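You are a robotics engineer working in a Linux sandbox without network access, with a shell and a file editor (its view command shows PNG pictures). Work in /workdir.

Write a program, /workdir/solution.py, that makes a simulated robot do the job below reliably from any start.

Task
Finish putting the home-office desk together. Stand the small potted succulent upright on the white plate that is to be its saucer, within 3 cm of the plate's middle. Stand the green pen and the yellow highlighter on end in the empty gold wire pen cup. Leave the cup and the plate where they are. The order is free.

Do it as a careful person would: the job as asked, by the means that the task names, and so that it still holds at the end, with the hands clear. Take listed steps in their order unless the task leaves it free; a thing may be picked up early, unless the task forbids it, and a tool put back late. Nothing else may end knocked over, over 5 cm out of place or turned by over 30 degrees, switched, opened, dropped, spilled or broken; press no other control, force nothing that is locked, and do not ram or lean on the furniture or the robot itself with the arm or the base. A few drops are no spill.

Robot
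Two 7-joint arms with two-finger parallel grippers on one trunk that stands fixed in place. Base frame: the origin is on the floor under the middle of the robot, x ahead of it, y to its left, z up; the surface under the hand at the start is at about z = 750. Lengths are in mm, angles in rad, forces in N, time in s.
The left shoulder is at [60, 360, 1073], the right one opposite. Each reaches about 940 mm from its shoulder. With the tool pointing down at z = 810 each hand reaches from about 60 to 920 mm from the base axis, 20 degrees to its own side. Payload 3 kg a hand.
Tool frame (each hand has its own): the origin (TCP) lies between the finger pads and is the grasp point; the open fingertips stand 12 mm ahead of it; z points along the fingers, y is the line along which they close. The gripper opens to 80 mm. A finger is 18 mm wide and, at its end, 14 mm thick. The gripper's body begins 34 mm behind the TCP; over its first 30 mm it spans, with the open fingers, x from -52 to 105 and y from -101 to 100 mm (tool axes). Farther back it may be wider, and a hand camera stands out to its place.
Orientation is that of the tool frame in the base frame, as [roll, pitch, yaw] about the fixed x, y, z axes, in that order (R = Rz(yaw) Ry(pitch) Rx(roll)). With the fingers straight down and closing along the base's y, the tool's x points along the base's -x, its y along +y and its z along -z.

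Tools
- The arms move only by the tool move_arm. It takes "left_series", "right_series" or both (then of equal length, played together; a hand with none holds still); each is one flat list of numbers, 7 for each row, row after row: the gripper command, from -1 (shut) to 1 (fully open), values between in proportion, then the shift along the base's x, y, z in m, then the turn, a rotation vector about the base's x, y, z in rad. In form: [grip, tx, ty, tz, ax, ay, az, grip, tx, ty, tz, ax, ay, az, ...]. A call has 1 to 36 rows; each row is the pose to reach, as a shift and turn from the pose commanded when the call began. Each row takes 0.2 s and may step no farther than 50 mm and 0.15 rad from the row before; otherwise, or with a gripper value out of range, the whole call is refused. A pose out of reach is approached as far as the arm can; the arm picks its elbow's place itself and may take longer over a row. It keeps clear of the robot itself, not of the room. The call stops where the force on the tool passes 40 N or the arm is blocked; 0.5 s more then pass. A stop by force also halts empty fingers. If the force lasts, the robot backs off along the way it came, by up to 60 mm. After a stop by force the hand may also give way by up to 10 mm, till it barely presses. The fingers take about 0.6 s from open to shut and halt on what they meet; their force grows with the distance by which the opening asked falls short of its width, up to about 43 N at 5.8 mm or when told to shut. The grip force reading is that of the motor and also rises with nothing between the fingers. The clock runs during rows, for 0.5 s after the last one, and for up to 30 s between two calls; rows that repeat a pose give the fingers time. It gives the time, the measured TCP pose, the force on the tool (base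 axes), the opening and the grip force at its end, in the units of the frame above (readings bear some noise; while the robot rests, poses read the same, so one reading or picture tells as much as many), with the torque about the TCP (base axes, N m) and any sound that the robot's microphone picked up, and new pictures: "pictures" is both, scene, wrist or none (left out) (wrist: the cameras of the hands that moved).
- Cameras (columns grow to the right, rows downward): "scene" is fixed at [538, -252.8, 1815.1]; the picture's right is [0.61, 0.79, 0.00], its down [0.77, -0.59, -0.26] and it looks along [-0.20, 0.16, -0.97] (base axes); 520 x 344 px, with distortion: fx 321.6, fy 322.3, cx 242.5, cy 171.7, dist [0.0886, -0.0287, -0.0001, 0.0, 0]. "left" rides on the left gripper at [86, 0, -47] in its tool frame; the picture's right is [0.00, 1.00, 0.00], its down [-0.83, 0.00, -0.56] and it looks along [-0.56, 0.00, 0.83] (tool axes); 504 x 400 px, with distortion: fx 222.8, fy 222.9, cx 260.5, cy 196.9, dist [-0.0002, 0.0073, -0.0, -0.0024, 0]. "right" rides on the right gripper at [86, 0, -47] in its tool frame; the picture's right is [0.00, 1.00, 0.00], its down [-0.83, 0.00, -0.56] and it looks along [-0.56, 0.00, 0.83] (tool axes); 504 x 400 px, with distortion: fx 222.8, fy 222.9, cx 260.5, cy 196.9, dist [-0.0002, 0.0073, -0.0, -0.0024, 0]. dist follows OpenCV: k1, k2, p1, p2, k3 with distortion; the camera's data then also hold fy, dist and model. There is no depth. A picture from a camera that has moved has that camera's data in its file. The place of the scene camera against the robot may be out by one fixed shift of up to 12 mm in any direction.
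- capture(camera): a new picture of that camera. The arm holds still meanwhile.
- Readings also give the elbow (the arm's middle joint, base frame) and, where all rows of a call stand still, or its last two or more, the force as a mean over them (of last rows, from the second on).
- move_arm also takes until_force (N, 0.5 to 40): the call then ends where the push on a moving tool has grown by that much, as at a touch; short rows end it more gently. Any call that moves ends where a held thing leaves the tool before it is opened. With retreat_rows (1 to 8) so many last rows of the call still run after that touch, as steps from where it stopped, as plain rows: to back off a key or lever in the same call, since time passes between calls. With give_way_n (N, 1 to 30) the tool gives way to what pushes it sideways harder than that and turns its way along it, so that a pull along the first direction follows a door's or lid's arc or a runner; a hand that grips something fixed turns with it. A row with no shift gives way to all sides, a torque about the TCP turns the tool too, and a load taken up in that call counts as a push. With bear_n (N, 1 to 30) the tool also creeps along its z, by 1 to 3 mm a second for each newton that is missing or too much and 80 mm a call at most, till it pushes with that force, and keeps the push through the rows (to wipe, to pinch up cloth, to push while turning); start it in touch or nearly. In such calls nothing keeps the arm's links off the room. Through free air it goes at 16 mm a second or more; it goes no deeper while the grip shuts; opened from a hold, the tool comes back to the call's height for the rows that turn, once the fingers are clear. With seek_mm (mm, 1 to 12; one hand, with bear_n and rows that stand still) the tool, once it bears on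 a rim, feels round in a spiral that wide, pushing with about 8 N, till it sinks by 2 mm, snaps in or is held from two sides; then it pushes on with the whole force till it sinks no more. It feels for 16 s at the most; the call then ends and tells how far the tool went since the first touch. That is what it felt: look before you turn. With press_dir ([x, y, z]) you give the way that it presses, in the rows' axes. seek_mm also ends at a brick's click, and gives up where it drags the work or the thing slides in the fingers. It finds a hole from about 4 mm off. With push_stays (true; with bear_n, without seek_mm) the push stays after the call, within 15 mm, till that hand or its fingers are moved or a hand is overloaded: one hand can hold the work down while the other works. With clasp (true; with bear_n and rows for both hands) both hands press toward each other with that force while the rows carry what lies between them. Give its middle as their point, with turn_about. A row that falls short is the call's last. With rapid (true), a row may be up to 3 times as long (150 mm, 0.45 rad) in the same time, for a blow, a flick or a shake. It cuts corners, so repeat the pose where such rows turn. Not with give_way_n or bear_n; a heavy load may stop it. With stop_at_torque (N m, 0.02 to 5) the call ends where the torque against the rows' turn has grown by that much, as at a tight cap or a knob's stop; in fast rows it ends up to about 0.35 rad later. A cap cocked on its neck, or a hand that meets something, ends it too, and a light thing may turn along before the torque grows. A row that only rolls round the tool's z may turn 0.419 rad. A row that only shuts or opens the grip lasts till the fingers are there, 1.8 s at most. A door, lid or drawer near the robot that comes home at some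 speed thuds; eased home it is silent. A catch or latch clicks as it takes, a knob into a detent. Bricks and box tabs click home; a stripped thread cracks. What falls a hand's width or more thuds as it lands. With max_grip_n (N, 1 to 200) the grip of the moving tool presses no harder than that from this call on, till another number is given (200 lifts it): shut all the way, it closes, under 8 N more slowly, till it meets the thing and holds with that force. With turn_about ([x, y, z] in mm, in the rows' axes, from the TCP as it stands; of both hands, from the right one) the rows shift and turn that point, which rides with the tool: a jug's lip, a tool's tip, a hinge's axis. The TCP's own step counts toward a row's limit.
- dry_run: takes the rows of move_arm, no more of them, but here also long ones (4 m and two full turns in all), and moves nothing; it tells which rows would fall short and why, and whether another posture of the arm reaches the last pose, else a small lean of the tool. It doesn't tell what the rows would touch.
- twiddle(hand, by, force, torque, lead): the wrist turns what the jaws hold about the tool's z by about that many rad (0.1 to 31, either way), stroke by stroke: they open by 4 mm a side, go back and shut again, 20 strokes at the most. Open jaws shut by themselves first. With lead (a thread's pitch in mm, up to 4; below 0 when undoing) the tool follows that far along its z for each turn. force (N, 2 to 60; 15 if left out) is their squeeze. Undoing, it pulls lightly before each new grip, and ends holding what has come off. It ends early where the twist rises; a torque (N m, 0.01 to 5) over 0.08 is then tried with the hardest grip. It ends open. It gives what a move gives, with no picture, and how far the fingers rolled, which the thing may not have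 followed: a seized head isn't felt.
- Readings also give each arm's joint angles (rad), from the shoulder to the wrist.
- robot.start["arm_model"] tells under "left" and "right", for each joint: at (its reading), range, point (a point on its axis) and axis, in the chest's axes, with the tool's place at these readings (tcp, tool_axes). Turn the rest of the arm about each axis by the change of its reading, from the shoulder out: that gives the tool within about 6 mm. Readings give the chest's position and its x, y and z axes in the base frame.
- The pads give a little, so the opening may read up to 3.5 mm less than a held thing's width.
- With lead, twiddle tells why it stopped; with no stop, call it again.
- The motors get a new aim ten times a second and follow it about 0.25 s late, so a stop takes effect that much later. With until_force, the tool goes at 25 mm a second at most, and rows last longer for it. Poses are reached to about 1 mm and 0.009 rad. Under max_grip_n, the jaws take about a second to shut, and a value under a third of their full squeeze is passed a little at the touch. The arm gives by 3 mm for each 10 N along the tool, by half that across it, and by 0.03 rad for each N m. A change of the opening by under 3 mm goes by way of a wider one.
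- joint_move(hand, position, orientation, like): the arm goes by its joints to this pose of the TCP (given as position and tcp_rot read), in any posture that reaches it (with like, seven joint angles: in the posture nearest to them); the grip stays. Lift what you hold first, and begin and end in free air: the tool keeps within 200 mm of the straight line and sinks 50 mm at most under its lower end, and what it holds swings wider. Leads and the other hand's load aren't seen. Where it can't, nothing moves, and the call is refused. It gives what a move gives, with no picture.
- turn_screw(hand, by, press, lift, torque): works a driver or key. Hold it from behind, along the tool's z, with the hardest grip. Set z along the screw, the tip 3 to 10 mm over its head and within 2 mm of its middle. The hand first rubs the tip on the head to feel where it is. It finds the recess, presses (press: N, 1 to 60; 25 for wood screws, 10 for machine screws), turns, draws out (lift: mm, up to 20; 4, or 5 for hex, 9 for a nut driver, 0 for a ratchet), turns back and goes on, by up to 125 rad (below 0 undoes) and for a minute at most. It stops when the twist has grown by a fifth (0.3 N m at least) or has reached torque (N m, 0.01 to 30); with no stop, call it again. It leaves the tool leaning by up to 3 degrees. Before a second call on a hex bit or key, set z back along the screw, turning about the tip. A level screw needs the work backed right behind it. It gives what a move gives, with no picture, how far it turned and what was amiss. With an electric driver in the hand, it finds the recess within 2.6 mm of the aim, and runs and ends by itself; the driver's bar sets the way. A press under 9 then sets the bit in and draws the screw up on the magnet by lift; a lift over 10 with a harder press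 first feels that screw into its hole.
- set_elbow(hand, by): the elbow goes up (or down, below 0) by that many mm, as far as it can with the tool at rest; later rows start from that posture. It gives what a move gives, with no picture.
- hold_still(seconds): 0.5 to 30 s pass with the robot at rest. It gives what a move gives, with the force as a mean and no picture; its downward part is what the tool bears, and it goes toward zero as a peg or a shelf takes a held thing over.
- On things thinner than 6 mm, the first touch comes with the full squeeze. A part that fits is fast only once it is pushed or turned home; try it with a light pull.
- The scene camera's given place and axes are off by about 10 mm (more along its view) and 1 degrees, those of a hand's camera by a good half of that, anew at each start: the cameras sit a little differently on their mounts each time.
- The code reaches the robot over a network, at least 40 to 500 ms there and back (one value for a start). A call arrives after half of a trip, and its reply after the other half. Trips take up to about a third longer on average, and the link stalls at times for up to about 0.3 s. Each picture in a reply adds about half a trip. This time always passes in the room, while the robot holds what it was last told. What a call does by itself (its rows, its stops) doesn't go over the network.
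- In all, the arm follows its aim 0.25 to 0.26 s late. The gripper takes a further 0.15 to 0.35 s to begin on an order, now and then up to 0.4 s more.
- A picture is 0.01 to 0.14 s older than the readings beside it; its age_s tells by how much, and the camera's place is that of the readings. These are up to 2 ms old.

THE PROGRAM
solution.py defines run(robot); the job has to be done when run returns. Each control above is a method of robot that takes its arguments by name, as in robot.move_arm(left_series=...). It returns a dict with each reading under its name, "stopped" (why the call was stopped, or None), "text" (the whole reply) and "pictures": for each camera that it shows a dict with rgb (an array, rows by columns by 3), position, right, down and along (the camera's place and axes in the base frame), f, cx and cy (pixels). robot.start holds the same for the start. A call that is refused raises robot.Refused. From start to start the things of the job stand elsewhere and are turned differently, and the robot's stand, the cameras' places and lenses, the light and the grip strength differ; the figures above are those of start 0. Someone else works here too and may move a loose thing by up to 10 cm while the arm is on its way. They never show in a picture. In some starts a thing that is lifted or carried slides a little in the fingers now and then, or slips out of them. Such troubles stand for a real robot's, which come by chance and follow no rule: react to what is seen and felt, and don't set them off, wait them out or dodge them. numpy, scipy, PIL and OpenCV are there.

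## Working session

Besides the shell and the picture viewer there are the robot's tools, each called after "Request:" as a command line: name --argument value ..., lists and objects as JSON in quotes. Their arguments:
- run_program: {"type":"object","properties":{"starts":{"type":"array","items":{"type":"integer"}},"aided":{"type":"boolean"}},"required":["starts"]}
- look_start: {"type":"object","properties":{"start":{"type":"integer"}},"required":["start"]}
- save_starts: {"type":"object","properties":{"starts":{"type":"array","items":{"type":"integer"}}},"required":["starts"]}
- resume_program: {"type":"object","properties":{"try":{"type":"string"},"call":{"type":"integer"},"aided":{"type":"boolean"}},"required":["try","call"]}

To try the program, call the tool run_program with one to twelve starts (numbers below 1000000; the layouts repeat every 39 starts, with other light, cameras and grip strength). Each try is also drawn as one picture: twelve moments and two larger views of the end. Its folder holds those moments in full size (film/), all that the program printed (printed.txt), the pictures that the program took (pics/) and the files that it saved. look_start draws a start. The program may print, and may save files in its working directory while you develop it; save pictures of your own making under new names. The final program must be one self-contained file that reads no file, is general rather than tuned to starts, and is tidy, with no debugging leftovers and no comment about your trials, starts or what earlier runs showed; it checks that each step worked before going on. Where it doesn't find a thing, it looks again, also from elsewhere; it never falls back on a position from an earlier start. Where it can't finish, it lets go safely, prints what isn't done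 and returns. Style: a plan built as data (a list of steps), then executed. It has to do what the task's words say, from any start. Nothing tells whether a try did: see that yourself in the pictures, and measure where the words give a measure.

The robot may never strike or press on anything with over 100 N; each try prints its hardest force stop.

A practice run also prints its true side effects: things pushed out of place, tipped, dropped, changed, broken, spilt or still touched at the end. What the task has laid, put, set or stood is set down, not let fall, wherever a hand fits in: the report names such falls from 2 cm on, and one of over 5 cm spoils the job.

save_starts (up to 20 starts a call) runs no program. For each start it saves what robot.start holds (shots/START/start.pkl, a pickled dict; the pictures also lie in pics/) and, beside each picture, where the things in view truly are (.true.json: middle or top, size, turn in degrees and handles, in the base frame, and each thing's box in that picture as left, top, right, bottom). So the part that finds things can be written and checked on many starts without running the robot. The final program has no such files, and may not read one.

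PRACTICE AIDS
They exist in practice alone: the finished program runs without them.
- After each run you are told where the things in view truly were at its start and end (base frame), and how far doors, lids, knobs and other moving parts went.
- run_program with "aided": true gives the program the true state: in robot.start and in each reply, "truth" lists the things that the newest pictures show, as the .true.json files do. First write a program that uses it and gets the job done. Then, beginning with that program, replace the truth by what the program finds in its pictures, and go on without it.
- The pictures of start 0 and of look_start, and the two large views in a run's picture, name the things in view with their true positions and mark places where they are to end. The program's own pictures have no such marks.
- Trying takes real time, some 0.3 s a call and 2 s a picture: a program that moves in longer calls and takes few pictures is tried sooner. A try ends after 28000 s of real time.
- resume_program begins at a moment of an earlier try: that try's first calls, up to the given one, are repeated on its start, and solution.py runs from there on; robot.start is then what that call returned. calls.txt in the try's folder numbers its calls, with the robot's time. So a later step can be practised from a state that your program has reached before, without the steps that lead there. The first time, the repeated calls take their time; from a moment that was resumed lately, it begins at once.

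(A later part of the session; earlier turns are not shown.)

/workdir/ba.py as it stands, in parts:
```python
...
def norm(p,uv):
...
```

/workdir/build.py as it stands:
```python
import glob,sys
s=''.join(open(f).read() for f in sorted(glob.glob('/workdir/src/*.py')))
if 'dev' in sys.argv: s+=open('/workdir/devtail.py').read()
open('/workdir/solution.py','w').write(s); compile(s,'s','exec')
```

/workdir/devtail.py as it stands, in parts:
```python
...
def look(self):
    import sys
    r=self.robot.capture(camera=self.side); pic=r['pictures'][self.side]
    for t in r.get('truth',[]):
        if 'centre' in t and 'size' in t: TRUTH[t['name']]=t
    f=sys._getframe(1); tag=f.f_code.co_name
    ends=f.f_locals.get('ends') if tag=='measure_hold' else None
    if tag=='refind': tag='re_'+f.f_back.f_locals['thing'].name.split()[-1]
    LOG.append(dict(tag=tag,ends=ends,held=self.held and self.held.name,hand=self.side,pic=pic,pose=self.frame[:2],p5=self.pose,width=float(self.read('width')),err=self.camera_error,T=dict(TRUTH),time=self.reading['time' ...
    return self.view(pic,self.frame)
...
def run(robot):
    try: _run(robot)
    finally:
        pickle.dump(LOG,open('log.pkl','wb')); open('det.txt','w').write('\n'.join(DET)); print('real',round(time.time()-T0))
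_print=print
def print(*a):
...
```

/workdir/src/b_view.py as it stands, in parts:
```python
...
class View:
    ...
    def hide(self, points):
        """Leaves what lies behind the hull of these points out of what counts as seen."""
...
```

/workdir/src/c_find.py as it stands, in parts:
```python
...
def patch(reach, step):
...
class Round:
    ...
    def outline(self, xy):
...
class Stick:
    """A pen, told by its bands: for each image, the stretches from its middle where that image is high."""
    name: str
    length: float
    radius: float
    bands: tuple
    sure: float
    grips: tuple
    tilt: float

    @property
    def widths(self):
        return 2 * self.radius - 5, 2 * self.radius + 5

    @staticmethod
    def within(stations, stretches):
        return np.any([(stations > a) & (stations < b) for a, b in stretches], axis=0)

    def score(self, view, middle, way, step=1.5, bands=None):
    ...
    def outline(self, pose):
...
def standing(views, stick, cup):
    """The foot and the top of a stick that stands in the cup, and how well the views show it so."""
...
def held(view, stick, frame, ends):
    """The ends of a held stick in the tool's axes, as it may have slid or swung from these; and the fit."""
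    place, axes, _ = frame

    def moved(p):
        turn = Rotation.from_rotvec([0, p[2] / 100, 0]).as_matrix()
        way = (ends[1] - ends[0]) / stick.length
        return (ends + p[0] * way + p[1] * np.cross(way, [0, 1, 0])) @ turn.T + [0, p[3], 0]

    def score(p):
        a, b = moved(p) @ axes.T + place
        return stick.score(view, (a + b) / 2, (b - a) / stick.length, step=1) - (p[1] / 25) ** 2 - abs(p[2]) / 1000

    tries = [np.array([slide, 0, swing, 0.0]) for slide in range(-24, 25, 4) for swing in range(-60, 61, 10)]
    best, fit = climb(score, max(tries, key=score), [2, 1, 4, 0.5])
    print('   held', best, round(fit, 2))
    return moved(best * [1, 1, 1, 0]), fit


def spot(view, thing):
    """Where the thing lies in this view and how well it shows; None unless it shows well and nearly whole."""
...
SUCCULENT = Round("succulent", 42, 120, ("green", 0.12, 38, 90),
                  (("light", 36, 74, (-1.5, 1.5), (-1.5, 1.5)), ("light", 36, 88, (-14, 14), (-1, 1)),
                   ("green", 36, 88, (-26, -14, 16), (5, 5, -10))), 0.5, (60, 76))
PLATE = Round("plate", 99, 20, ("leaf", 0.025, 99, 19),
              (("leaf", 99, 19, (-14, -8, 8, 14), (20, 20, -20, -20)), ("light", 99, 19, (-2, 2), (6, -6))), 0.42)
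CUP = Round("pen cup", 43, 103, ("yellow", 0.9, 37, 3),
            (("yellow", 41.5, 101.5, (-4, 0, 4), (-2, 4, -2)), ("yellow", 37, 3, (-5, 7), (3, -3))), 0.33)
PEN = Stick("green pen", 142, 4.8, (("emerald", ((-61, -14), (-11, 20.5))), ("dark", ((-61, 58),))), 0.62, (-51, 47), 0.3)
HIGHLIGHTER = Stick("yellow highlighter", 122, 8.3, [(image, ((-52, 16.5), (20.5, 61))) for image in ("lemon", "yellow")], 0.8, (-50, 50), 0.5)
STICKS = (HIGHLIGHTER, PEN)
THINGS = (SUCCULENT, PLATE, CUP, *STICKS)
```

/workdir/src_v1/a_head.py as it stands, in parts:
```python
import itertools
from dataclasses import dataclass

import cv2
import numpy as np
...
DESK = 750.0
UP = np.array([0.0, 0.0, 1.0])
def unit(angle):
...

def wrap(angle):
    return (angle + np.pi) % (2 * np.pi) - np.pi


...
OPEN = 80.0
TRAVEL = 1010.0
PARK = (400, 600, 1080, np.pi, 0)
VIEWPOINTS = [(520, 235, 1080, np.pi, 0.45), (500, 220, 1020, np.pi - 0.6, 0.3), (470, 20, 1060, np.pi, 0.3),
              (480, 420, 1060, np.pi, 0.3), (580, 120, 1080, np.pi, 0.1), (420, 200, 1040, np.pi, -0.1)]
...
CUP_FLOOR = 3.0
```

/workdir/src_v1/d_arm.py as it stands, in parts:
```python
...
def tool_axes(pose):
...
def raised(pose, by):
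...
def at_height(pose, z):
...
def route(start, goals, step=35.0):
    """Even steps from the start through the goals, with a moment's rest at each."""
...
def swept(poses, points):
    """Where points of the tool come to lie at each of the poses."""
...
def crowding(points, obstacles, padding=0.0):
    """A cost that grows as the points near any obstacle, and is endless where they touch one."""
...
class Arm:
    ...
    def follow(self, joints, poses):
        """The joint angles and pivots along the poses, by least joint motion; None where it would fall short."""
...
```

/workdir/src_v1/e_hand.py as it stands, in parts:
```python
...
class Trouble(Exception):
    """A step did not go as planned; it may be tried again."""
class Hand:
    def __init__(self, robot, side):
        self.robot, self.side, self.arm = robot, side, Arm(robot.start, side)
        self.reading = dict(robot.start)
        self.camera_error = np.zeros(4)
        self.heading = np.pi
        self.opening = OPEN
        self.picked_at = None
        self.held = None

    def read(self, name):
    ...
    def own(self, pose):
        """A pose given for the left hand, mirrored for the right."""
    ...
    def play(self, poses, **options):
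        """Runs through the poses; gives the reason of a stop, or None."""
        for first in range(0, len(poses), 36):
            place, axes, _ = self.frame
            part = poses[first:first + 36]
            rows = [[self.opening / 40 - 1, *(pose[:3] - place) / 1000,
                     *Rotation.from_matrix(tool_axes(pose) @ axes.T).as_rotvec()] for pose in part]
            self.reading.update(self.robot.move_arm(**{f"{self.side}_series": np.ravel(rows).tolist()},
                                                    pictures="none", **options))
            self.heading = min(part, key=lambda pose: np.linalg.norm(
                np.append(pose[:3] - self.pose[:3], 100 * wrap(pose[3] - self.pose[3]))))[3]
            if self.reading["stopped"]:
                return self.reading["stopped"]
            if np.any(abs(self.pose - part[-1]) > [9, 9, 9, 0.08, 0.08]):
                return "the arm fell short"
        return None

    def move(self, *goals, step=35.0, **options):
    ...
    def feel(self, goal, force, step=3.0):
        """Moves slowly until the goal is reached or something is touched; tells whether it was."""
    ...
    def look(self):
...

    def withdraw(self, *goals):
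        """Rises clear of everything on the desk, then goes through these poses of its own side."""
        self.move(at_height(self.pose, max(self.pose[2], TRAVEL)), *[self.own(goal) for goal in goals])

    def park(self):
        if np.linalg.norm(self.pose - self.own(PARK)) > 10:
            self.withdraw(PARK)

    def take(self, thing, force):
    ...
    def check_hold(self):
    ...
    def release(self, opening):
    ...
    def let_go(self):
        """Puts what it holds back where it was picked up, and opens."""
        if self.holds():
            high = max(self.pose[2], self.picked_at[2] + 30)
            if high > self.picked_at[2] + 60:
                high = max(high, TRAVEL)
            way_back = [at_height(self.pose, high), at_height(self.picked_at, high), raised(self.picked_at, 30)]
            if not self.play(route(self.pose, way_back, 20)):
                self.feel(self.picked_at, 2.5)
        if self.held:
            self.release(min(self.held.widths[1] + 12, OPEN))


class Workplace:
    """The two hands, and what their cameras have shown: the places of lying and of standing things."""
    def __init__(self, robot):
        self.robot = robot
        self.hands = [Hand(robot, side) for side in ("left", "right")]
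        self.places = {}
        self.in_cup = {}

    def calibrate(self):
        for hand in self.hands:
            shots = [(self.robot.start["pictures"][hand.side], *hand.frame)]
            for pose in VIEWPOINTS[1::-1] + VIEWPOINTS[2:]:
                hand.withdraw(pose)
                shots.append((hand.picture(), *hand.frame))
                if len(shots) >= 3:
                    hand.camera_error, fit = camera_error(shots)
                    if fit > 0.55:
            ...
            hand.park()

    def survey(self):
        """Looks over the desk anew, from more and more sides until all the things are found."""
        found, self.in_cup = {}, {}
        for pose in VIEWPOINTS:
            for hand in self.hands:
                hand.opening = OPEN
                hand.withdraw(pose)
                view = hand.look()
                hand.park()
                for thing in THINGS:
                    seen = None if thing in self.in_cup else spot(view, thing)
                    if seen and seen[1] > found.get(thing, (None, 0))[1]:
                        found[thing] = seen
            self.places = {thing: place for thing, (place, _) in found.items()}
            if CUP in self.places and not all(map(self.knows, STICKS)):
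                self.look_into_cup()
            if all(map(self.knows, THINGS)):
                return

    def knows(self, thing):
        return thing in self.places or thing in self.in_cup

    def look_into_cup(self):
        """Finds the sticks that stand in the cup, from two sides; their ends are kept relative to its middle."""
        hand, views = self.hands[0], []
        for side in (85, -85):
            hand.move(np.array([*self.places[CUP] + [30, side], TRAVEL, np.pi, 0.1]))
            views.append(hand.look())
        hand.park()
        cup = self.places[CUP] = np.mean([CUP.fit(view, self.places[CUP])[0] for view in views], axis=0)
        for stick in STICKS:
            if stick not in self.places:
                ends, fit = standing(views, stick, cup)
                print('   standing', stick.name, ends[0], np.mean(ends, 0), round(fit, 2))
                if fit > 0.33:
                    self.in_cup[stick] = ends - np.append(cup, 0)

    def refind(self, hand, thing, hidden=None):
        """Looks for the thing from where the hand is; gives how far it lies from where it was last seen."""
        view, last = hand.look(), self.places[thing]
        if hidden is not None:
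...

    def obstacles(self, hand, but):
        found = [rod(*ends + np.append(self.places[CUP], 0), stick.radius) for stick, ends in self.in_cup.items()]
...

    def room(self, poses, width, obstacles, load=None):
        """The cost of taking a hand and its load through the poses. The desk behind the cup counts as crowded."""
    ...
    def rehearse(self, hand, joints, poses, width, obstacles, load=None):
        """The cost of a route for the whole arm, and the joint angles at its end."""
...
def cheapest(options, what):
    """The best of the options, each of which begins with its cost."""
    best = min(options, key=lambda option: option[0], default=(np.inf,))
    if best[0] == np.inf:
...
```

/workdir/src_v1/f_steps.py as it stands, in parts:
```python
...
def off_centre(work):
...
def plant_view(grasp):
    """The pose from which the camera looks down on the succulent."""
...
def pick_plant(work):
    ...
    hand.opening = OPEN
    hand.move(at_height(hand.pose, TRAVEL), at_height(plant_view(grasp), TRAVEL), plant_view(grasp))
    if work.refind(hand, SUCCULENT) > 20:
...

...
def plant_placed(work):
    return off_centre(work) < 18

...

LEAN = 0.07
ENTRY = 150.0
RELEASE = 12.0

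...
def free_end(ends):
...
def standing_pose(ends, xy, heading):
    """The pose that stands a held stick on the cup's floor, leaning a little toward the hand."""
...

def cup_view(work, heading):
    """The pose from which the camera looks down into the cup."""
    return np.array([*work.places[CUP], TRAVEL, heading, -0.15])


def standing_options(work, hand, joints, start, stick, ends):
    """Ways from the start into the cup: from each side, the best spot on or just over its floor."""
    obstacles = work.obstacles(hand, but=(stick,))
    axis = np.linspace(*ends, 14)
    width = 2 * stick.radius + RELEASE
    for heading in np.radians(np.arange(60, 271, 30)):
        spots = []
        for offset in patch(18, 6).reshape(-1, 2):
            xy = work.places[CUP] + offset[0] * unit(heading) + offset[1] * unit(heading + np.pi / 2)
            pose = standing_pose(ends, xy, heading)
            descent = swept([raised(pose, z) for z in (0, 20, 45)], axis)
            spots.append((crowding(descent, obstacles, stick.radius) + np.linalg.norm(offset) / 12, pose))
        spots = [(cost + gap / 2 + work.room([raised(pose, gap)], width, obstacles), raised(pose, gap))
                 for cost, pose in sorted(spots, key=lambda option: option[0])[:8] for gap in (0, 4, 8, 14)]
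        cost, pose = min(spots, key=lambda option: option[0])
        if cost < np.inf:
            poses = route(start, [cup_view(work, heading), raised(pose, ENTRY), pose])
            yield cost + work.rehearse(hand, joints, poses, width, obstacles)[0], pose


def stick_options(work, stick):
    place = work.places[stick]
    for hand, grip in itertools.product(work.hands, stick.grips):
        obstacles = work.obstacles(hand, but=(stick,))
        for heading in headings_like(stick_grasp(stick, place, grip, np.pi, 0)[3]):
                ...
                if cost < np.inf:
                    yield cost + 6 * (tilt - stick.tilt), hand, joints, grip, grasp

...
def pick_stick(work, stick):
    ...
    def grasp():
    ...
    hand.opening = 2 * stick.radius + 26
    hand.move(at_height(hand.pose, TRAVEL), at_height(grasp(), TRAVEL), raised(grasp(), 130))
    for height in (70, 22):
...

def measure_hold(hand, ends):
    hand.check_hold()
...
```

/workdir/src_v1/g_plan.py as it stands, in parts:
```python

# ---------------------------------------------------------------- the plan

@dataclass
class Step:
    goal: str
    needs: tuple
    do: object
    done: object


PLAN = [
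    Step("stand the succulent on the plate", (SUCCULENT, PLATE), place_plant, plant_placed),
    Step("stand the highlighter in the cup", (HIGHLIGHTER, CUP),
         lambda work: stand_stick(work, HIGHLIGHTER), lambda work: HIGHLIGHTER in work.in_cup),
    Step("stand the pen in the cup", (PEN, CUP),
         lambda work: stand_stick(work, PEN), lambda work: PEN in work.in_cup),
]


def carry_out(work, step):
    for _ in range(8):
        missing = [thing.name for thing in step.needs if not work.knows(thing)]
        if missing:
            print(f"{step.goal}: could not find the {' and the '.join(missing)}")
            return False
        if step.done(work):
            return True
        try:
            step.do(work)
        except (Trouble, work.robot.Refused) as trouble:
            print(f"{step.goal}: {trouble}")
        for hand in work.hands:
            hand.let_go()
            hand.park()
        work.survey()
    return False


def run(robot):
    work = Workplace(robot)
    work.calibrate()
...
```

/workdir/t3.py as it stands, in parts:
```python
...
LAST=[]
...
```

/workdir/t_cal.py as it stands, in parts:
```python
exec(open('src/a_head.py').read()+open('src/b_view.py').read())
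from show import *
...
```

```bash
cd /workdir && python - <<'E'
def sub(f,a,b,n=1):
    s=open(f).read(); assert s.count(a)>=1,(f,a); open(f,'w').write(s.replace(a,b) if n==0 else s.replace(a,b,n))
# ---- finding
f='src/c_find.py'
sub(f,"    print('   held', best, round(fit, 2))\n","")
sub(f,"""    grips: tuple
    tilt: float
""","""    grips: tuple
    tilt: float
    berth: tuple
""")
sub(f,"""PEN = Stick("green pen", 142, 4.8, (("emerald", ((-61, -14), (-11, 20.5))), ("dark", ((-61, 58),))), 0.62, (-51, 47), 0.3)
HIGHLIGHTER = Stick("yellow highlighter", 122, 8.3, [(image, ((-52, 16.5), (20.5, 61))) for image in ("lemon", "yellow")], 0.8, (-50, 50), 0.5)
""","""PEN = Stick("green pen", 142, 4.8, (("emerald", ((-61, -14), (-11, 20.5))), ("dark", ((-61, 58),))),
            sure=0.6, grips=(-51, 47), tilt=0.3, berth=(0, 0))
HIGHLIGHTER = Stick("yellow highlighter", 122, 8.3,
                    tuple((image, ((-52, 16.5), (20.5, 61))) for image in ("lemon", "yellow")),
                    sure=0.72, grips=(-50, 50), tilt=0.5, berth=(20, 0))
""")
# ---- hands
f='src/e_hand.py'
sub(f,"""        self.picked_at = None
""","""        self.resting_joints = None
        self.picked_at = None
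""")
sub(f,'''    def withdraw(self, *goals):
        """Rises clear of everything on the desk, then goes through these poses of its own side."""
        self.move(at_height(self.pose, max(self.pose[2], TRAVEL)), *[self.own(goal) for goal in goals])

    def park(self):
        if np.linalg.norm(self.pose - self.own(PARK)) > 10:
            self.withdraw(PARK)
''','''    def way_up(self):
        """The poses that take the hand clear of everything on the desk, and then point its fingers down."""
        high = at_height(self.pose, max(self.pose[2], TRAVEL))
        return [high, np.append(high[:4], -0.15)] if high[4] < -0.3 else [high]

    def travel(self, *goals):
        self.move(*self.way_up(), *goals)

    def park(self):
        """Goes out of the way, and unwinds the arm if it has come back in another posture."""
        park = self.own(PARK)
        if np.linalg.norm(self.pose - park) > 10:
            self.travel(park)
        if self.resting_joints is None:
            self.resting_joints = self.read("joint angles")
        if abs(self.read("joint angles") - self.resting_joints).max() > 0.6:
            self.reading.update(self.robot.joint_move(
                hand=self.side, position=park[:3].tolist(), like=self.resting_joints.tolist(),
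                orientation=Rotation.from_matrix(tool_axes(park)).as_euler("xyz").tolist()))
            self.heading = park[3]
''')
sub(f,'''            high = max(self.pose[2], self.picked_at[2] + 30)
            if high > self.picked_at[2] + 60:
                high = max(high, TRAVEL)
            way_back = [at_height(self.pose, high), at_height(self.picked_at, high), raised(self.picked_at, 30)]
            if not self.play(route(self.pose, way_back, 20)):
''','''            way_back = [raised(self.picked_at, 33)]
            if self.pose[2] > self.picked_at[2] + 60:
                way_back[:0] = [*self.way_up(), at_height(self.picked_at, TRAVEL)]
            if not self.play(route(self.pose, way_back, 20)):
''')
sub(f,"""        self.in_cup = {}

""","""        self.in_cup = {}
        self.handled = set()

""")
sub(f,"hand.withdraw(pose)","hand.travel(hand.own(pose))",0)
s=open(f).read()
a=s.index("    def survey(self):"); b=s.index("    def obstacles(")
s=s[:a]+'''    def survey(self):
        """Looks over the desk anew, from more and more sides until all the things are found."""
        found, self.places, self.in_cup = {}, {}, {}
        for pose in VIEWPOINTS:
            for hand in self.hands:
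                hand.opening = OPEN
                hand.travel(hand.own(pose))
                view = hand.look()
                hand.park()
                for thing in THINGS:
                    seen = None if thing in self.in_cup else spot(view, thing)
                    if seen and seen[1] > found.get(thing, (None, 0))[1]:
                        found[thing], self.places[thing] = seen, seen[0]
            doubtful = [stick for stick in STICKS if stick not in self.in_cup
                        and (stick in self.handled or stick not in self.places)]
            if CUP in self.places and doubtful:
                self.look_into_cup(doubtful)
            if all(map(self.knows, THINGS)):
                return

    def knows(self, thing):
        return thing in self.places or thing in self.in_cup

    def look_into_cup(self, sticks):
        """Finds which of the sticks stand in the cup; their ends are kept relative to its middle."""
        hand, views = self.hands[0], []
        for offset in ((20, 85), (-20, 0), (20, -85)):
            hand.travel(np.array([*self.places[CUP] + offset, TRAVEL, np.pi, 0.1]))
            views.append(hand.look())
        hand.park()
        cup = self.places[CUP] = np.mean([CUP.fit(view, self.places[CUP])[0] for view in views], axis=0)
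        for stick in sticks:
            ends, fit = standing(views, stick, cup)
            if fit > stick.sure / 2:
                self.in_cup[stick] = ends - np.append(cup, 0)
                self.places.pop(stick, None)

    def refind(self, hand, thing, hidden=None):
        """Looks for the thing from where the hand is; gives how far it lies from where it was last seen."""
        view, last = hand.look(), self.places[thing]
        if hidden is not None:
            view.hide(hidden)
        place, score = thing.fit(view, last)
        if score < thing.sure:
            place, score = spot(view, thing) or (place, score)
        if score < 0.7 * thing.sure:
            return np.inf
        self.places[thing] = place
        return np.linalg.norm(thing.outline(place) - thing.outline(last), axis=1).max()

'''+s[b:]
open(f,'w').write(s)
# ---- steps
f='src/f_steps.py'
sub(f,"    hand.move(at_height(hand.pose, TRAVEL), at_height(plant_view(grasp), TRAVEL), plant_view(grasp))","    hand.travel(at_height(plant_view(grasp), TRAVEL), plant_view(grasp))")
sub(f,"    hand.move(at_height(hand.pose, TRAVEL), at_height(grasp(), TRAVEL), raised(grasp(), 130))","    hand.travel(at_height(grasp(), TRAVEL), raised(grasp(), 130))")
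sub(f,"    return off_centre(work) < 18","    return work.knows(SUCCULENT) and work.knows(PLATE) and off_centre(work) < 18")
sub(f,"LEAN = 0.07","LEAN = 0.06")
sub(f,'''def cup_view(work, heading):
    """The pose from which the camera looks down into the cup."""
    return np.array([*work.places[CUP], TRAVEL, heading, -0.15])
''','''def cup_view(work, hand, heading):
    """The pose from which the camera looks past a held stick into the cup."""
    aside = 70 * unit(heading + np.pi / 2)
    if aside @ (hand.arm.pivots[0, :2] - work.places[CUP]) < 0:
        aside = -aside
    return np.array([*work.places[CUP] + aside, TRAVEL, heading, -0.15])
''')
s=open(f).read()
a=s.index("def standing_options("); b=s.index("def stick_options(")
s=s[:a]+'''def standing_options(work, hand, joints, start, stick, ends):
    """Ways from the start into the cup: from each side, the best spot on or just over its floor."""
    obstacles = work.obstacles(hand, but=(stick,))
    axis = np.linspace(*ends, 14)
    width = 2 * stick.radius + RELEASE
    offsets = [offset for offset in patch(24, 6).reshape(-1, 2) if np.linalg.norm(offset) < 27]
    for heading in np.radians(np.arange(60, 271, 30)):
        spots = []
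        for offset in offsets:
            pose = standing_pose(ends, work.places[CUP] + offset, heading)
            descent = swept([raised(pose, z) for z in (0, 20, 45)], axis)
            cost = crowding(descent, obstacles, stick.radius) + np.linalg.norm(offset - stick.berth) / 4
            spots += [(cost + gap / 2, raised(pose, gap)) for gap in (0, 4, 8, 14)]
        best = np.inf, None
        for cost, pose in sorted(spots, key=first):
            if cost < best[0]:
                best = min(best, (cost + work.room([pose], width, obstacles), pose), key=first)
        cost, pose = best
        if cost < np.inf:
            poses = route(start, [cup_view(work, hand, heading), raised(pose, ENTRY), pose])
            yield cost + work.rehearse(hand, joints, poses, width, obstacles)[0], pose


'''+s[b:]
s=s.replace("key=lambda option: option[0]","key=first")
a=s.index("def measure_hold(")
s=s[:a]+'''def lower_stick(work, hand, pose, ends):
    """Lowers the held stick into the cup; tells whether its foot has come down to the floor."""
    hand.feel(pose, 2, step=4)
    hand.check_hold()
    return swept([hand.pose], free_end(ends))[0, 2] < DESK + CUP_FLOOR + 17


def cup_is_round(work, hand):
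    """Whether the camera, close by the cup's wall, shows the cup where the stick has been lowered."""
    place, score = CUP.fit(hand.look(), work.places[CUP])
    return score > 0.7 * CUP.sure and np.linalg.norm(place - work.places[CUP]) < 18


def stand_stick(work, stick):
    hand, gripped = pick_stick(work, stick)
    work.handled.add(stick)
    first_seen = held(hand.look(), stick, hand.frame, gripped)[0]

    def measure(ends):
        """The stick's ends in the hand: these, unless it shows to have slid or swung."""
        hand.check_hold()
        seen, fit = held(hand.look(), stick, hand.frame, ends)
        now = gripped + seen - first_seen
        return now if fit > 0.5 and abs(now - ends).max() > 5 else ends

    hand.move(raised(hand.pose, 40), step=12)
    ends, lowered = measure(gripped), False
    for _ in range(5):
        hand.travel()
        hand.check_hold()
        options = standing_options(work, hand, hand.read("joint angles"), hand.pose, stick, ends)
        pose, = cheapest(options, "reach the cup")
        hand.move(cup_view(work, hand, pose[3]))
        cup = work.places[CUP]
        shift = work.refind(hand, CUP)
        if shift == np.inf:
            raise Trouble("the cup is not where it was")
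        if shift > 10:
            lowered = False
            continue
        pose[:2] += (work.places[CUP] - cup) / 2
        hand.move(raised(pose, ENTRY))
        planned, ends = ends, measure(ends)
        if ends is planned and lower_stick(work, hand, pose, ends):
            if lowered or cup_is_round(work, hand):
                hand.release(2 * stick.radius + RELEASE)
                return
            lowered = True
    raise Trouble(f"the {stick.name} did not go into the cup")
'''
s=s.replace("def lower_stick(work, hand, pose, ends)","def lower_stick(hand, pose, ends)").replace("lower_stick(work, hand,","lower_stick(hand,")
open(f,'w').write(s)
sub('src/e_hand.py',"key=lambda option: option[0]","key=first")
sub('src/a_head.py',"def wrap(angle):","def first(option):\n    return option[0]\n\n\ndef wrap(angle):")
sub('src/e_hand.py',"""        for first in range(0, len(poses), 36):
            place, axes, _ = self.frame
            part = poses[first:first + 36]""","""        for done in range(0, len(poses), 36):
            place, axes, _ = self.frame
            part = poses[done:done + 36]""")
open('src/g_plan.py','w').write('''

# ---------------------------------------------------------------- the plan

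TRIES = 9


@dataclass(eq=False)
class Step:
    goal: str
    needs: tuple
    do: Callable
    done: Callable


PLAN = [
    Step("stand the succulent on the plate", (SUCCULENT, PLATE), place_plant, plant_placed),
    Step("stand the highlighter in the cup", (HIGHLIGHTER, CUP),
         lambda work: stand_stick(work, HIGHLIGHTER), lambda work: HIGHLIGHTER in work.in_cup),
    Step("stand the pen in the cup", (PEN, CUP),
         lambda work: stand_stick(work, PEN), lambda work: PEN in work.in_cup),
]


def carry_out(work, step):
    missing = [thing.name for thing in step.needs if not work.knows(thing)]
    if missing:
        raise Trouble(f"could not find the {' and the '.join(missing)}")
    step.do(work)


def run(robot):
    def attempt(what, action, *arguments):
        try:
            action(*arguments)
        except (Trouble, robot.Refused) as trouble:
            print(f"{what}: {trouble}")

    work = Workplace(robot)
    tries = dict.fromkeys(PLAN, 0)
    attempt("check the cameras", work.calibrate)
    while True:
        attempt("look over the desk", work.survey)
        left = [step for step in PLAN if tries[step] < TRIES and not step.done(work)]
        if not left:
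            break
        step = min(left, key=lambda step: tries[step] // 3)  # a step that keeps failing lets the others go first
        tries[step] += 1
        attempt(step.goal, carry_out, work, step)
        for hand in work.hands:
            attempt("let go", hand.let_go)
            attempt("clear the hands", hand.park)
    for step in PLAN:
        print(f"{'done' if step.done(work) else 'not done'}: {step.goal}")
''')
sub('src/a_head.py',"from dataclasses import dataclass\n","from dataclasses import dataclass\nfrom typing import Callable\n")
E
python build.py; cat t3.py
```

```text
from dev import *
class R: pass
def world(s):
    r=R(); r.start=pickle.load(open(f'shots/{s}/start.pkl','rb')); w=Workplace(r); T={}
    for c in ['scene','left','right']:
        for t in json.load(open(f'shots/{s}/pics/000_{c}.true.json'))['things']:
            if 'centre' in t and 'size' in t: T[t['name']]=t
    for n,th in TH.items():
        if n in T: w.places[th]=np.r_[T[n]['centre'][:2],np.radians(T[n]['yaw'])][:3 if isinstance(th,Stick) else 2]
    for h in w.hands:
        g=h.own(PARK); q=h.arm.follow(h.read('joint angles'),route(h.pose,[h.own(VIEWPOINTS[0]),g]))[0][-1]
        h.reading[h.side+'_joint angles']=q; h.reading[h.side+'_position']=g[:3]; h.reading[h.side+'_tcp_rot']=Rotation.from_matrix(tool_axes(g)).as_euler('xyz')
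    return w
import dev
_ch=cheapest
LAST=[]
def cheapest(o,what):
    o=list(o); LAST[:]=sorted(x[0] for x in o); return _ch(o,what)
dev.cheapest=cheapest
if __name__=='__main__':
  for s in range(int(sys.argv[1]),26,2):
    w=world(s); out=[s]; t0=time.time()
    if len(w.places)<5: print(s,'missing',[t.name for t in THINGS if t not in w.places]); continue
    try: h,g=cheapest(plant_options(w),'x'); out+=[f'pot {h.side[0]} {np.degrees(g[3]):.0f} {g[4]} c={LAST[0]:.1f}']
    except Trouble: out+=['POT FAIL']
    w.places[SUCCULENT]=w.places[PLATE]
    for st in(HIGHLIGHTER,PEN):
        try:
            h,grip,hd,tilt=plan_stick(w,st); c=LAST[0]
            g=stick_grasp(st,w.places[st],grip,hd,tilt); hi=at_height(g,TRAVEL)
            q=h.arm.follow(h.read('joint angles'),route(h.pose,[at_height(h.pose,TRAVEL),hi,g,hi]))[0][-1]
            ends=ends_in_hand(st,w.places[st],g)
            p,=cheapest(standing_options(w,h,q,hi,st,ends),'x')
            foot=swept([p],ends)[0][0]; d=np.append(w.places[CUP]+unit(p[3])*31,853)-foot
            w.in_cup[st]=foot,foot+d/np.linalg.norm(d)*st.length; 
            out+=[f'| {h.side[0]} grip {grip} hd {np.degrees(hd):.0f} tilt {tilt:.2f} c={c:.1f} cup hd {np.degrees(p[3]):.0f} c={LAST[0]:.1f} off {foot-lift(w.places[CUP],3)}']
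        except Trouble: out+=['| FAIL']
        del w.places[st]
    print(*out,round(time.time()-t0))
```

```bash
cd /workdir && python - <<'E'
s=open('t3.py').read()
a=s.index("            foot=swept"); b=s.index("        except Trouble: out+=['| FAIL']")
s=s[:a]+'''            foot=swept([p],free_end(ends))[0]-np.append(w.places[CUP],0)
            w.in_cup[st]=np.array([foot,foot+UP*st.length]); ph=at_height(p,TRAVEL)
            f=h.arm.follow(q,route(hi,[cup_view(w,h,p[3]),raised(p,ENTRY),p,ph,np.append(ph[:4],-.15),h.own(PARK)]))
            dq=abs(f[0][-1]-h.read('joint angles')).max() if f else -1
            out+=[f'| {h.side[0]} g{grip} hd {np.degrees(hd):.0f} t {tilt:.2f} c={c:.1f} cup hd {np.degrees(p[3]):.0f} c={LAST[0]:.1f} off {foot-[0,0,753]} dq {dq:.1f}']
'''+s[b:]
s=s.replace("out+=[f'pot {h.side[0]} {np.degrees(g[3]):.0f} {g[4]} c={LAST[0]:.1f}']","out+=[f'pot c={LAST[0]:.1f}']")
open('t3.py','w').write(s)
E
(python t3.py 0 > /tmp/a.txt & python t3.py 1 > /tmp/b.txt; wait); sort -n /tmp/a.txt /tmp/b.txt
```

```text
0 pot c=4.6 | l g-50 hd 252 t 0.50 c=14.2 cup hd 90 c=11.3 off [18.  0.  8.] dq 0.2 | l g-51 hd 105 t 0.30 c=8.8 cup hd 120 c=6.1 off [-6.  6.  0.] dq 0.1 9
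1 pot c=3.7 | l g50 hd 232 t 0.50 c=18.8 cup hd 90 c=10.8 off [18.  0.  8.] dq 0.0 | l g-51 hd -4 t 0.30 c=10.4 cup hd 120 c=7.7 off [-6.  6.  0.] dq 0.2 8
2 pot c=1.0 | l g-50 hd 262 t 0.50 c=11.9 cup hd 90 c=11.2 off [18.  0.  8.] dq 0.2 | l g-51 hd 101 t 0.30 c=9.9 cup hd 120 c=7.9 off [-6.  6.  0.] dq 0.1 8
3 pot c=0.9 | l g50 hd 227 t 0.50 c=11.2 cup hd 90 c=10.7 off [18.  0.  8.] dq 0.1 | l g-51 hd 96 t 0.30 c=6.9 cup hd 120 c=5.9 off [-6.  6.  0.] dq 0.0 8
4 pot c=0.9 | l g-50 hd 252 t 0.50 c=11.4 cup hd 90 c=10.8 off [18.  0.  8.] dq 0.1 | l g-51 hd 252 t 0.30 c=7.9 cup hd 120 c=6.5 off [-6.  6.  0.] dq 0.0 8
5 pot c=1.1 | l g-50 hd 177 t 0.50 c=11.7 cup hd 90 c=10.7 off [18.  0.  8.] dq 0.0 | l g-51 hd 162 t 0.30 c=8.0 cup hd 120 c=6.9 off [-6.  6.  0.] dq 0.2 8
6 pot c=1.3 | r g-50 hd 312 t 0.50 c=15.2 cup hd 270 c=11.4 off [18.  0.  8.] dq 0.2 | l g47 hd 40 t 0.30 c=9.3 cup hd 120 c=8.1 off [-6.  6.  0.] dq 0.1 9
7 pot c=1.1 | l g50 hd 102 t 0.50 c=11.2 cup hd 90 c=10.6 off [18.  0.  8.] dq 0.1 | l g47 hd 123 t 0.30 c=10.0 cup hd 120 c=8.8 off [-6.  6.  0.] dq 0.1 8
8 pot c=5.1 | r g-50 hd 348 t 0.50 c=12.5 cup hd 270 c=10.9 off [18.  0.  8.] dq 0.1 | l g47 hd 233 t 0.30 c=12.0 cup hd 120 c=10.1 off [-6.  6.  0.] dq 0.0 8
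9 pot c=2.2 | l g50 hd 229 t 0.50 c=11.6 cup hd 90 c=10.7 off [18.  0.  8.] dq 0.0 | l g-51 hd 173 t 0.30 c=7.9 cup hd 120 c=6.3 off [-6.  6.  0.] dq 0.1 8
10 pot c=2.6 | l g50 hd 151 t 0.50 c=11.3 cup hd 90 c=10.6 off [18.  0.  8.] dq 0.1 | l g47 hd 214 t 0.30 c=10.1 cup hd 120 c=8.2 off [-6.  6.  0.] dq 0.1 9
11 pot c=7.3 | r g50 hd 381 t 0.50 c=12.3 cup hd 270 c=10.9 off [18.  0.  8.] dq 0.0 | l g-51 hd 114 t 0.30 c=7.9 cup hd 120 c=6.4 off [-6.  6.  0.] dq 0.0 7
12 pot c=0.8 | l g-50 hd 142 t 0.50 c=14.1 cup hd 90 c=10.7 off [18.  0.  8.] dq 0.1 | l g-51 hd 86 t 0.30 c=7.7 cup hd 120 c=6.1 off [-6.  6.  0.] dq 0.1 9
13 pot c=4.1 | l g50 hd 322 t 0.65 c=15.8 cup hd 90 c=12.6 off [18.  0.  4.] dq 0.0 | l g47 hd 253 t 0.30 c=11.6 cup hd 120 c=9.3 off [-6.  6.  0.] dq 0.1 8
14 pot c=0.9 | l g50 hd 251 t 0.80 c=18.2 cup hd 120 c=11.5 off [ 6. -6.  0.] dq 0.1 | l g47 hd 186 t 0.30 c=11.7 cup hd 120 c=10.1 off [-6. 12.  0.] dq 0.0 7
15 pot c=6.6 | l g50 hd 291 t 0.50 c=15.9 cup hd 90 c=10.9 off [18.  0.  8.] dq 0.1 | l g47 hd 117 t 0.30 c=13.2 cup hd 120 c=10.8 off [-6.  6.  0.] dq 0.0 8
16 pot c=0.7 | l g50 hd 134 t 0.50 c=11.0 cup hd 90 c=10.5 off [18.  0.  8.] dq 0.0 | l g-51 hd 247 t 0.30 c=7.0 cup hd 120 c=6.2 off [-6.  6.  0.] dq 0.2 6
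17 pot c=4.7 | l g50 hd 54 t 0.80 c=13.8 cup hd 120 c=9.9 off [ 6. -6.  0.] dq 0.0 | l g-51 hd 97 t 0.30 c=10.1 cup hd 120 c=8.1 off [-6. 12.  0.] dq 0.0 7
18 pot c=2.8 | l g50 hd 176 t 0.50 c=11.4 cup hd 90 c=10.7 off [18.  0.  8.] dq 0.1 | l g-51 hd 152 t 0.30 c=7.4 cup hd 120 c=6.5 off [-6.  6.  0.] dq 0.0 6
19 missing ['green pen']
20 pot c=6.7 | l g50 hd 87 t 0.50 c=11.4 cup hd 90 c=10.6 off [18.  0.  8.] dq 0.1 | l g47 hd 83 t 0.30 c=9.8 cup hd 120 c=8.3 off [-6.  6.  0.] dq 0.1 8
21 pot c=1.0 | l g-50 hd 222 t 0.50 c=15.6 cup hd 90 c=10.7 off [18.  0.  8.] dq 0.0 | l g47 hd 153 t 0.30 c=8.8 cup hd 120 c=8.1 off [-6.  6.  0.] dq 0.1 5
22 pot c=3.4 | r g-50 hd 347 t 0.50 c=11.9 cup hd 270 c=10.7 off [18.  0.  8.] dq 0.1 | l g47 hd 192 t 0.30 c=8.9 cup hd 120 c=8.1 off [-6.  6.  0.] dq 0.1 7
23 missing ['pen cup']
24 pot c=3.2 | l g-50 hd 264 t 0.50 c=16.9 cup hd 90 c=10.8 off [18.  0.  8.] dq 0.1 | l g47 hd 117 t 0.30 c=9.3 cup hd 120 c=8.2 off [-6.  6.  0.] dq 0.0 5
25 pot c=6.1 | l g-50 hd 93 t 0.50 c=13.1 cup hd 90 c=10.8 off [18.  0.  8.] dq 0.1 | l g47 hd 207 t 0.30 c=9.2 cup hd 120 c=8.1 off [-6.  6.  0.] dq 0.0 8
```

```bash
cd /workdir && sed -i 's|spots += \[(cost + gap / 2, raised|spots += [(cost + gap, raised|; s/^RELEASE = 12.0/RELEASE = 10.0/' src/f_steps.py && sed -i 's/range(int(sys.argv\[1\]),26,2)/range(int(sys.argv[1]),int(sys.argv[2]),2)/' t3.py && (python t3.py 0 16 > /tmp/a.txt & python t3.py 1 16 > /tmp/b.txt; wait); sort -n /tmp/a.txt /tmp/b.txt
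```

```text
0 pot c=4.6 | l g-50 hd 252 t 0.65 c=14.3 cup hd 120 c=11.4 off [ 6. -6.  0.] dq 0.1 | l g-51 hd 105 t 0.30 c=10.4 cup hd 120 c=7.8 off [-6. 12.  0.] dq 0.1 7
1 pot c=3.7 | l g50 hd 232 t 0.80 c=21.2 cup hd 90 c=9.9 off [ 0. -6.  0.] dq 0.0 | l g-51 hd -4 t 0.30 c=12.4 cup hd 90 c=9.7 off [ 0. 12.  0.] dq 0.2 7
2 pot c=1.0 | l g-50 hd 262 t 0.80 c=13.9 cup hd 90 c=10.3 off [ 0. -6.  0.] dq 0.1 | l g-51 hd 101 t 0.30 c=12.2 cup hd 90 c=10.1 off [ 0. 12.  0.] dq 0.1 7
3 pot c=0.9 | l g50 hd 227 t 0.65 c=12.5 cup hd 120 c=11.1 off [ 6. -6.  0.] dq 0.0 | l g-51 hd 96 t 0.30 c=8.6 cup hd 120 c=7.5 off [-6. 12.  0.] dq 0.0 7
4 pot c=0.9 | l g-50 hd 252 t 0.80 c=13.3 cup hd 120 c=9.6 off [ 6. -6.  0.] dq 0.0 | l g-51 hd 252 t 0.30 c=9.5 cup hd 120 c=8.1 off [-6. 12.  0.] dq 0.1 6
5 pot c=1.1 | l g-50 hd 177 t 0.50 c=14.2 cup hd 120 c=13.1 off [ 6. -6.  0.] dq 0.0 | l g-51 hd 162 t 0.30 c=9.7 cup hd 120 c=8.6 off [-6. 12.  0.] dq 0.2 7
6 pot c=1.3 | r g-50 hd 312 t 0.50 c=18.5 cup hd 270 c=14.6 off [0. 6. 0.] dq 0.2 | r g47 hd 400 t 0.30 c=14.2 cup hd 270 c=12.6 off [  0. -12.   0.] dq 0.5 8
7 pot c=1.1 | l g50 hd 102 t 0.65 c=13.7 cup hd 120 c=12.0 off [ 6. -6.  0.] dq 0.1 | l g47 hd 123 t 0.30 c=11.8 cup hd 120 c=10.5 off [-6. 12.  0.] dq 0.1 7
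8 pot c=5.1 | r g-50 hd 348 t 0.80 c=14.2 cup hd 270 c=9.9 off [0. 6. 0.] dq 0.2 | r g47 hd 233 t 0.30 c=14.5 cup hd 270 c=12.6 off [  0. -12.   0.] dq 0.2 8
9 pot c=2.2 | l g50 hd 229 t 0.80 c=12.9 cup hd 120 c=9.3 off [ 6. -6.  0.] dq 0.0 | l g-51 hd 173 t 0.30 c=9.5 cup hd 120 c=7.9 off [-6. 12.  0.] dq 0.1 7
10 pot c=2.6 | l g50 hd 151 t 0.65 c=13.0 cup hd 120 c=11.6 off [ 6. -6.  0.] dq 0.1 | l g47 hd 214 t 0.30 c=11.8 cup hd 120 c=10.0 off [-6. 12.  0.] dq 0.1 7
11 pot c=7.3 | r g50 hd 381 t 0.65 c=15.0 cup hd 270 c=12.8 off [18.  0.  0.] dq 0.1 | l g-51 hd 114 t 0.30 c=7.8 cup hd 120 c=6.3 off [-6.  6.  0.] dq 0.0 7
12 pot c=0.8 | l g-50 hd 142 t 0.50 c=16.0 cup hd 120 c=12.5 off [ 6. -6.  0.] dq 0.1 | l g-51 hd 86 t 0.30 c=9.4 cup hd 120 c=7.7 off [-6. 12.  0.] dq 0.1 7
13 pot c=4.1 | l g50 hd 322 t 0.80 c=16.0 cup hd 90 c=10.9 off [ 0. -6.  0.] dq 0.0 | l g47 hd 253 t 0.30 c=15.0 cup hd 120 c=12.6 off [-6. 12.  0.] dq 0.1 8
14 pot c=0.9 | l g50 hd 251 t 0.80 c=17.7 cup hd 120 c=10.9 off [ 6. -6.  0.] dq 0.1 | l g47 hd 186 t 0.30 c=11.7 cup hd 120 c=10.1 off [-6. 12.  0.] dq 0.0 7
15 pot c=6.6 | l g50 hd 291 t 0.80 c=17.4 cup hd 90 c=10.0 off [ 0. -6.  0.] dq 0.1 | l g47 hd 117 t 0.45 c=14.7 cup hd 90 c=11.9 off [ 0. 12.  0.] dq 0.1 8
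```

```bash
cd /workdir && sed -i 's|spots += \[(cost + gap, raised|spots += [(cost + 0.75 * gap, raised|; s/yield cost + 6 \* (tilt - stick.tilt)/yield cost + 16 * (tilt - stick.tilt)/' src/f_steps.py && (python t3.py 0 16 > /tmp/a.txt & python t3.py 1 16 > /tmp/b.txt; wait); sort -n /tmp/a.txt /tmp/b.txt
python - <<'E'
s=open('/workdir/devtail.py').read()
s=s.replace("ends=f.f_locals.get('ends') if tag=='measure_hold' else None","ends=f.f_locals.get('ends',f.f_locals.get('gripped')) if tag in('measure','stand_stick') else None")
s=s.replace("WORK=[]","""_st=standing
def standing(v,s,c):
    r=_st(v,s,c); DET.append(f'{len(LOG)-1} standing {s.name} {r[0][0]} {r[0][1]} {r[1]:.2f}'); return r
_held=held
def held(v,s,f,e):
    r=_held(v,s,f,e); DET.append(f'{len(LOG)-1} held {(r[0]-e).ravel()} {r[1]:.2f} w {f[2]}'); return r
_cr=cup_is_round
def cup_is_round(w,h):
    r=_cr(w,h); DET.append(f'{len(LOG)-1} cup round {r} pose {h.pose}'); return r
_sv=Workplace.survey
def survey(self):
    _sv(self); DET.append(f'{len(LOG)-1} survey '+' '.join(f'{k.name[-5:]} {v.round(1)}' for k,v in self.places.items()))
Workplace.survey=survey
WORK=[]""")
s=s.replace("    finally:\n","    finally:\n        _print('t',WORK[0].hands[0].reading['time'],end=' ')\n")
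open('/workdir/devtail.py','w').write(s)
E
python build.py dev
```

```text
0 pot c=4.6 | l g-50 hd 252 t 0.65 c=15.8 cup hd 120 c=11.4 off [ 6. -6.  0.] dq 0.1 | l g-51 hd 105 t 0.30 c=10.4 cup hd 120 c=7.8 off [-6. 12.  0.] dq 0.1 7
1 pot c=3.7 | l g50 hd 232 t 0.50 c=21.7 cup hd 120 c=13.7 off [ 6. -6.  0.] dq 0.0 | l g-51 hd -4 t 0.30 c=11.9 cup hd 120 c=9.3 off [-6. 12.  0.] dq 0.2 6
2 pot c=1.0 | l g-50 hd 262 t 0.50 c=14.8 cup hd 120 c=14.2 off [ 6. -6.  0.] dq 0.2 | l g-51 hd 101 t 0.30 c=11.6 cup hd 120 c=9.5 off [-6. 12.  0.] dq 0.1 6
3 pot c=0.9 | l g50 hd 227 t 0.50 c=13.0 cup hd 120 c=12.5 off [ 6. -6.  0.] dq 0.1 | l g-51 hd 96 t 0.30 c=8.6 cup hd 120 c=7.5 off [-6. 12.  0.] dq 0.0 7
4 pot c=0.9 | l g-50 hd 252 t 0.50 c=13.6 cup hd 120 c=13.0 off [ 6. -6.  0.] dq 0.1 | l g-51 hd 252 t 0.30 c=9.5 cup hd 120 c=8.1 off [-6. 12.  0.] dq 0.1 7
5 pot c=1.1 | l g-50 hd 177 t 0.50 c=14.2 cup hd 120 c=13.1 off [ 6. -6.  0.] dq 0.0 | l g-51 hd 162 t 0.30 c=9.7 cup hd 120 c=8.6 off [-6. 12.  0.] dq 0.2 7
6 pot c=1.3 | r g-50 hd 312 t 0.50 c=18.5 cup hd 270 c=14.6 off [0. 6. 0.] dq 0.2 | r g47 hd 400 t 0.30 c=14.2 cup hd 270 c=12.6 off [  0. -12.   0.] dq 0.5 8
7 pot c=1.1 | l g50 hd 102 t 0.50 c=13.7 cup hd 120 c=13.1 off [ 6. -6.  0.] dq 0.0 | l g47 hd 123 t 0.30 c=11.8 cup hd 120 c=10.5 off [-6. 12.  0.] dq 0.1 6
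8 pot c=5.1 | r g-50 hd 348 t 0.50 c=15.7 cup hd 270 c=14.0 off [0. 6. 0.] dq 0.1 | r g47 hd 233 t 0.30 c=14.5 cup hd 270 c=12.6 off [  0. -12.   0.] dq 0.2 8
9 pot c=2.2 | l g50 hd 229 t 0.50 c=13.4 cup hd 120 c=12.6 off [ 6. -6.  0.] dq 0.0 | l g-51 hd 173 t 0.30 c=9.5 cup hd 120 c=7.9 off [-6. 12.  0.] dq 0.1 7
10 pot c=2.6 | l g50 hd 151 t 0.50 c=13.5 cup hd 120 c=12.8 off [ 6. -6.  0.] dq 0.1 | l g47 hd 214 t 0.30 c=11.8 cup hd 120 c=10.0 off [-6. 12.  0.] dq 0.1 7
11 pot c=7.3 | r g50 hd 381 t 0.50 c=15.5 cup hd 270 c=14.1 off [0. 6. 0.] dq 0.0 | r g47 hd 294 t 0.30 c=14.6 cup hd 270 c=12.5 off [  0. -12.   0.] dq 0.1 7
12 pot c=0.8 | l g-50 hd 142 t 0.50 c=16.0 cup hd 120 c=12.5 off [ 6. -6.  0.] dq 0.1 | l g-51 hd 86 t 0.30 c=9.4 cup hd 120 c=7.7 off [-6. 12.  0.] dq 0.1 5
13 pot c=4.1 | l g50 hd 322 t 0.65 c=18.2 cup hd 120 c=13.5 off [ 6. -6.  0.] dq 0.0 | l g-51 hd 73 t 0.30 c=11.8 cup hd 120 c=9.0 off [-6. 12.  0.] dq 0.1 5
14 pot c=0.9 | l g50 hd 251 t 0.80 c=20.7 cup hd 120 c=10.9 off [ 6. -6.  0.] dq 0.1 | l g47 hd 186 t 0.30 c=11.7 cup hd 120 c=10.1 off [-6. 12.  0.] dq 0.0 5
15 pot c=6.6 | l g50 hd 291 t 0.50 c=19.1 cup hd 90 c=14.1 off [ 0. -6.  0.] dq 0.1 | l g47 hd 117 t 0.30 c=14.9 cup hd 90 c=12.6 off [ 0. 12.  0.] dq 0.0 5
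```

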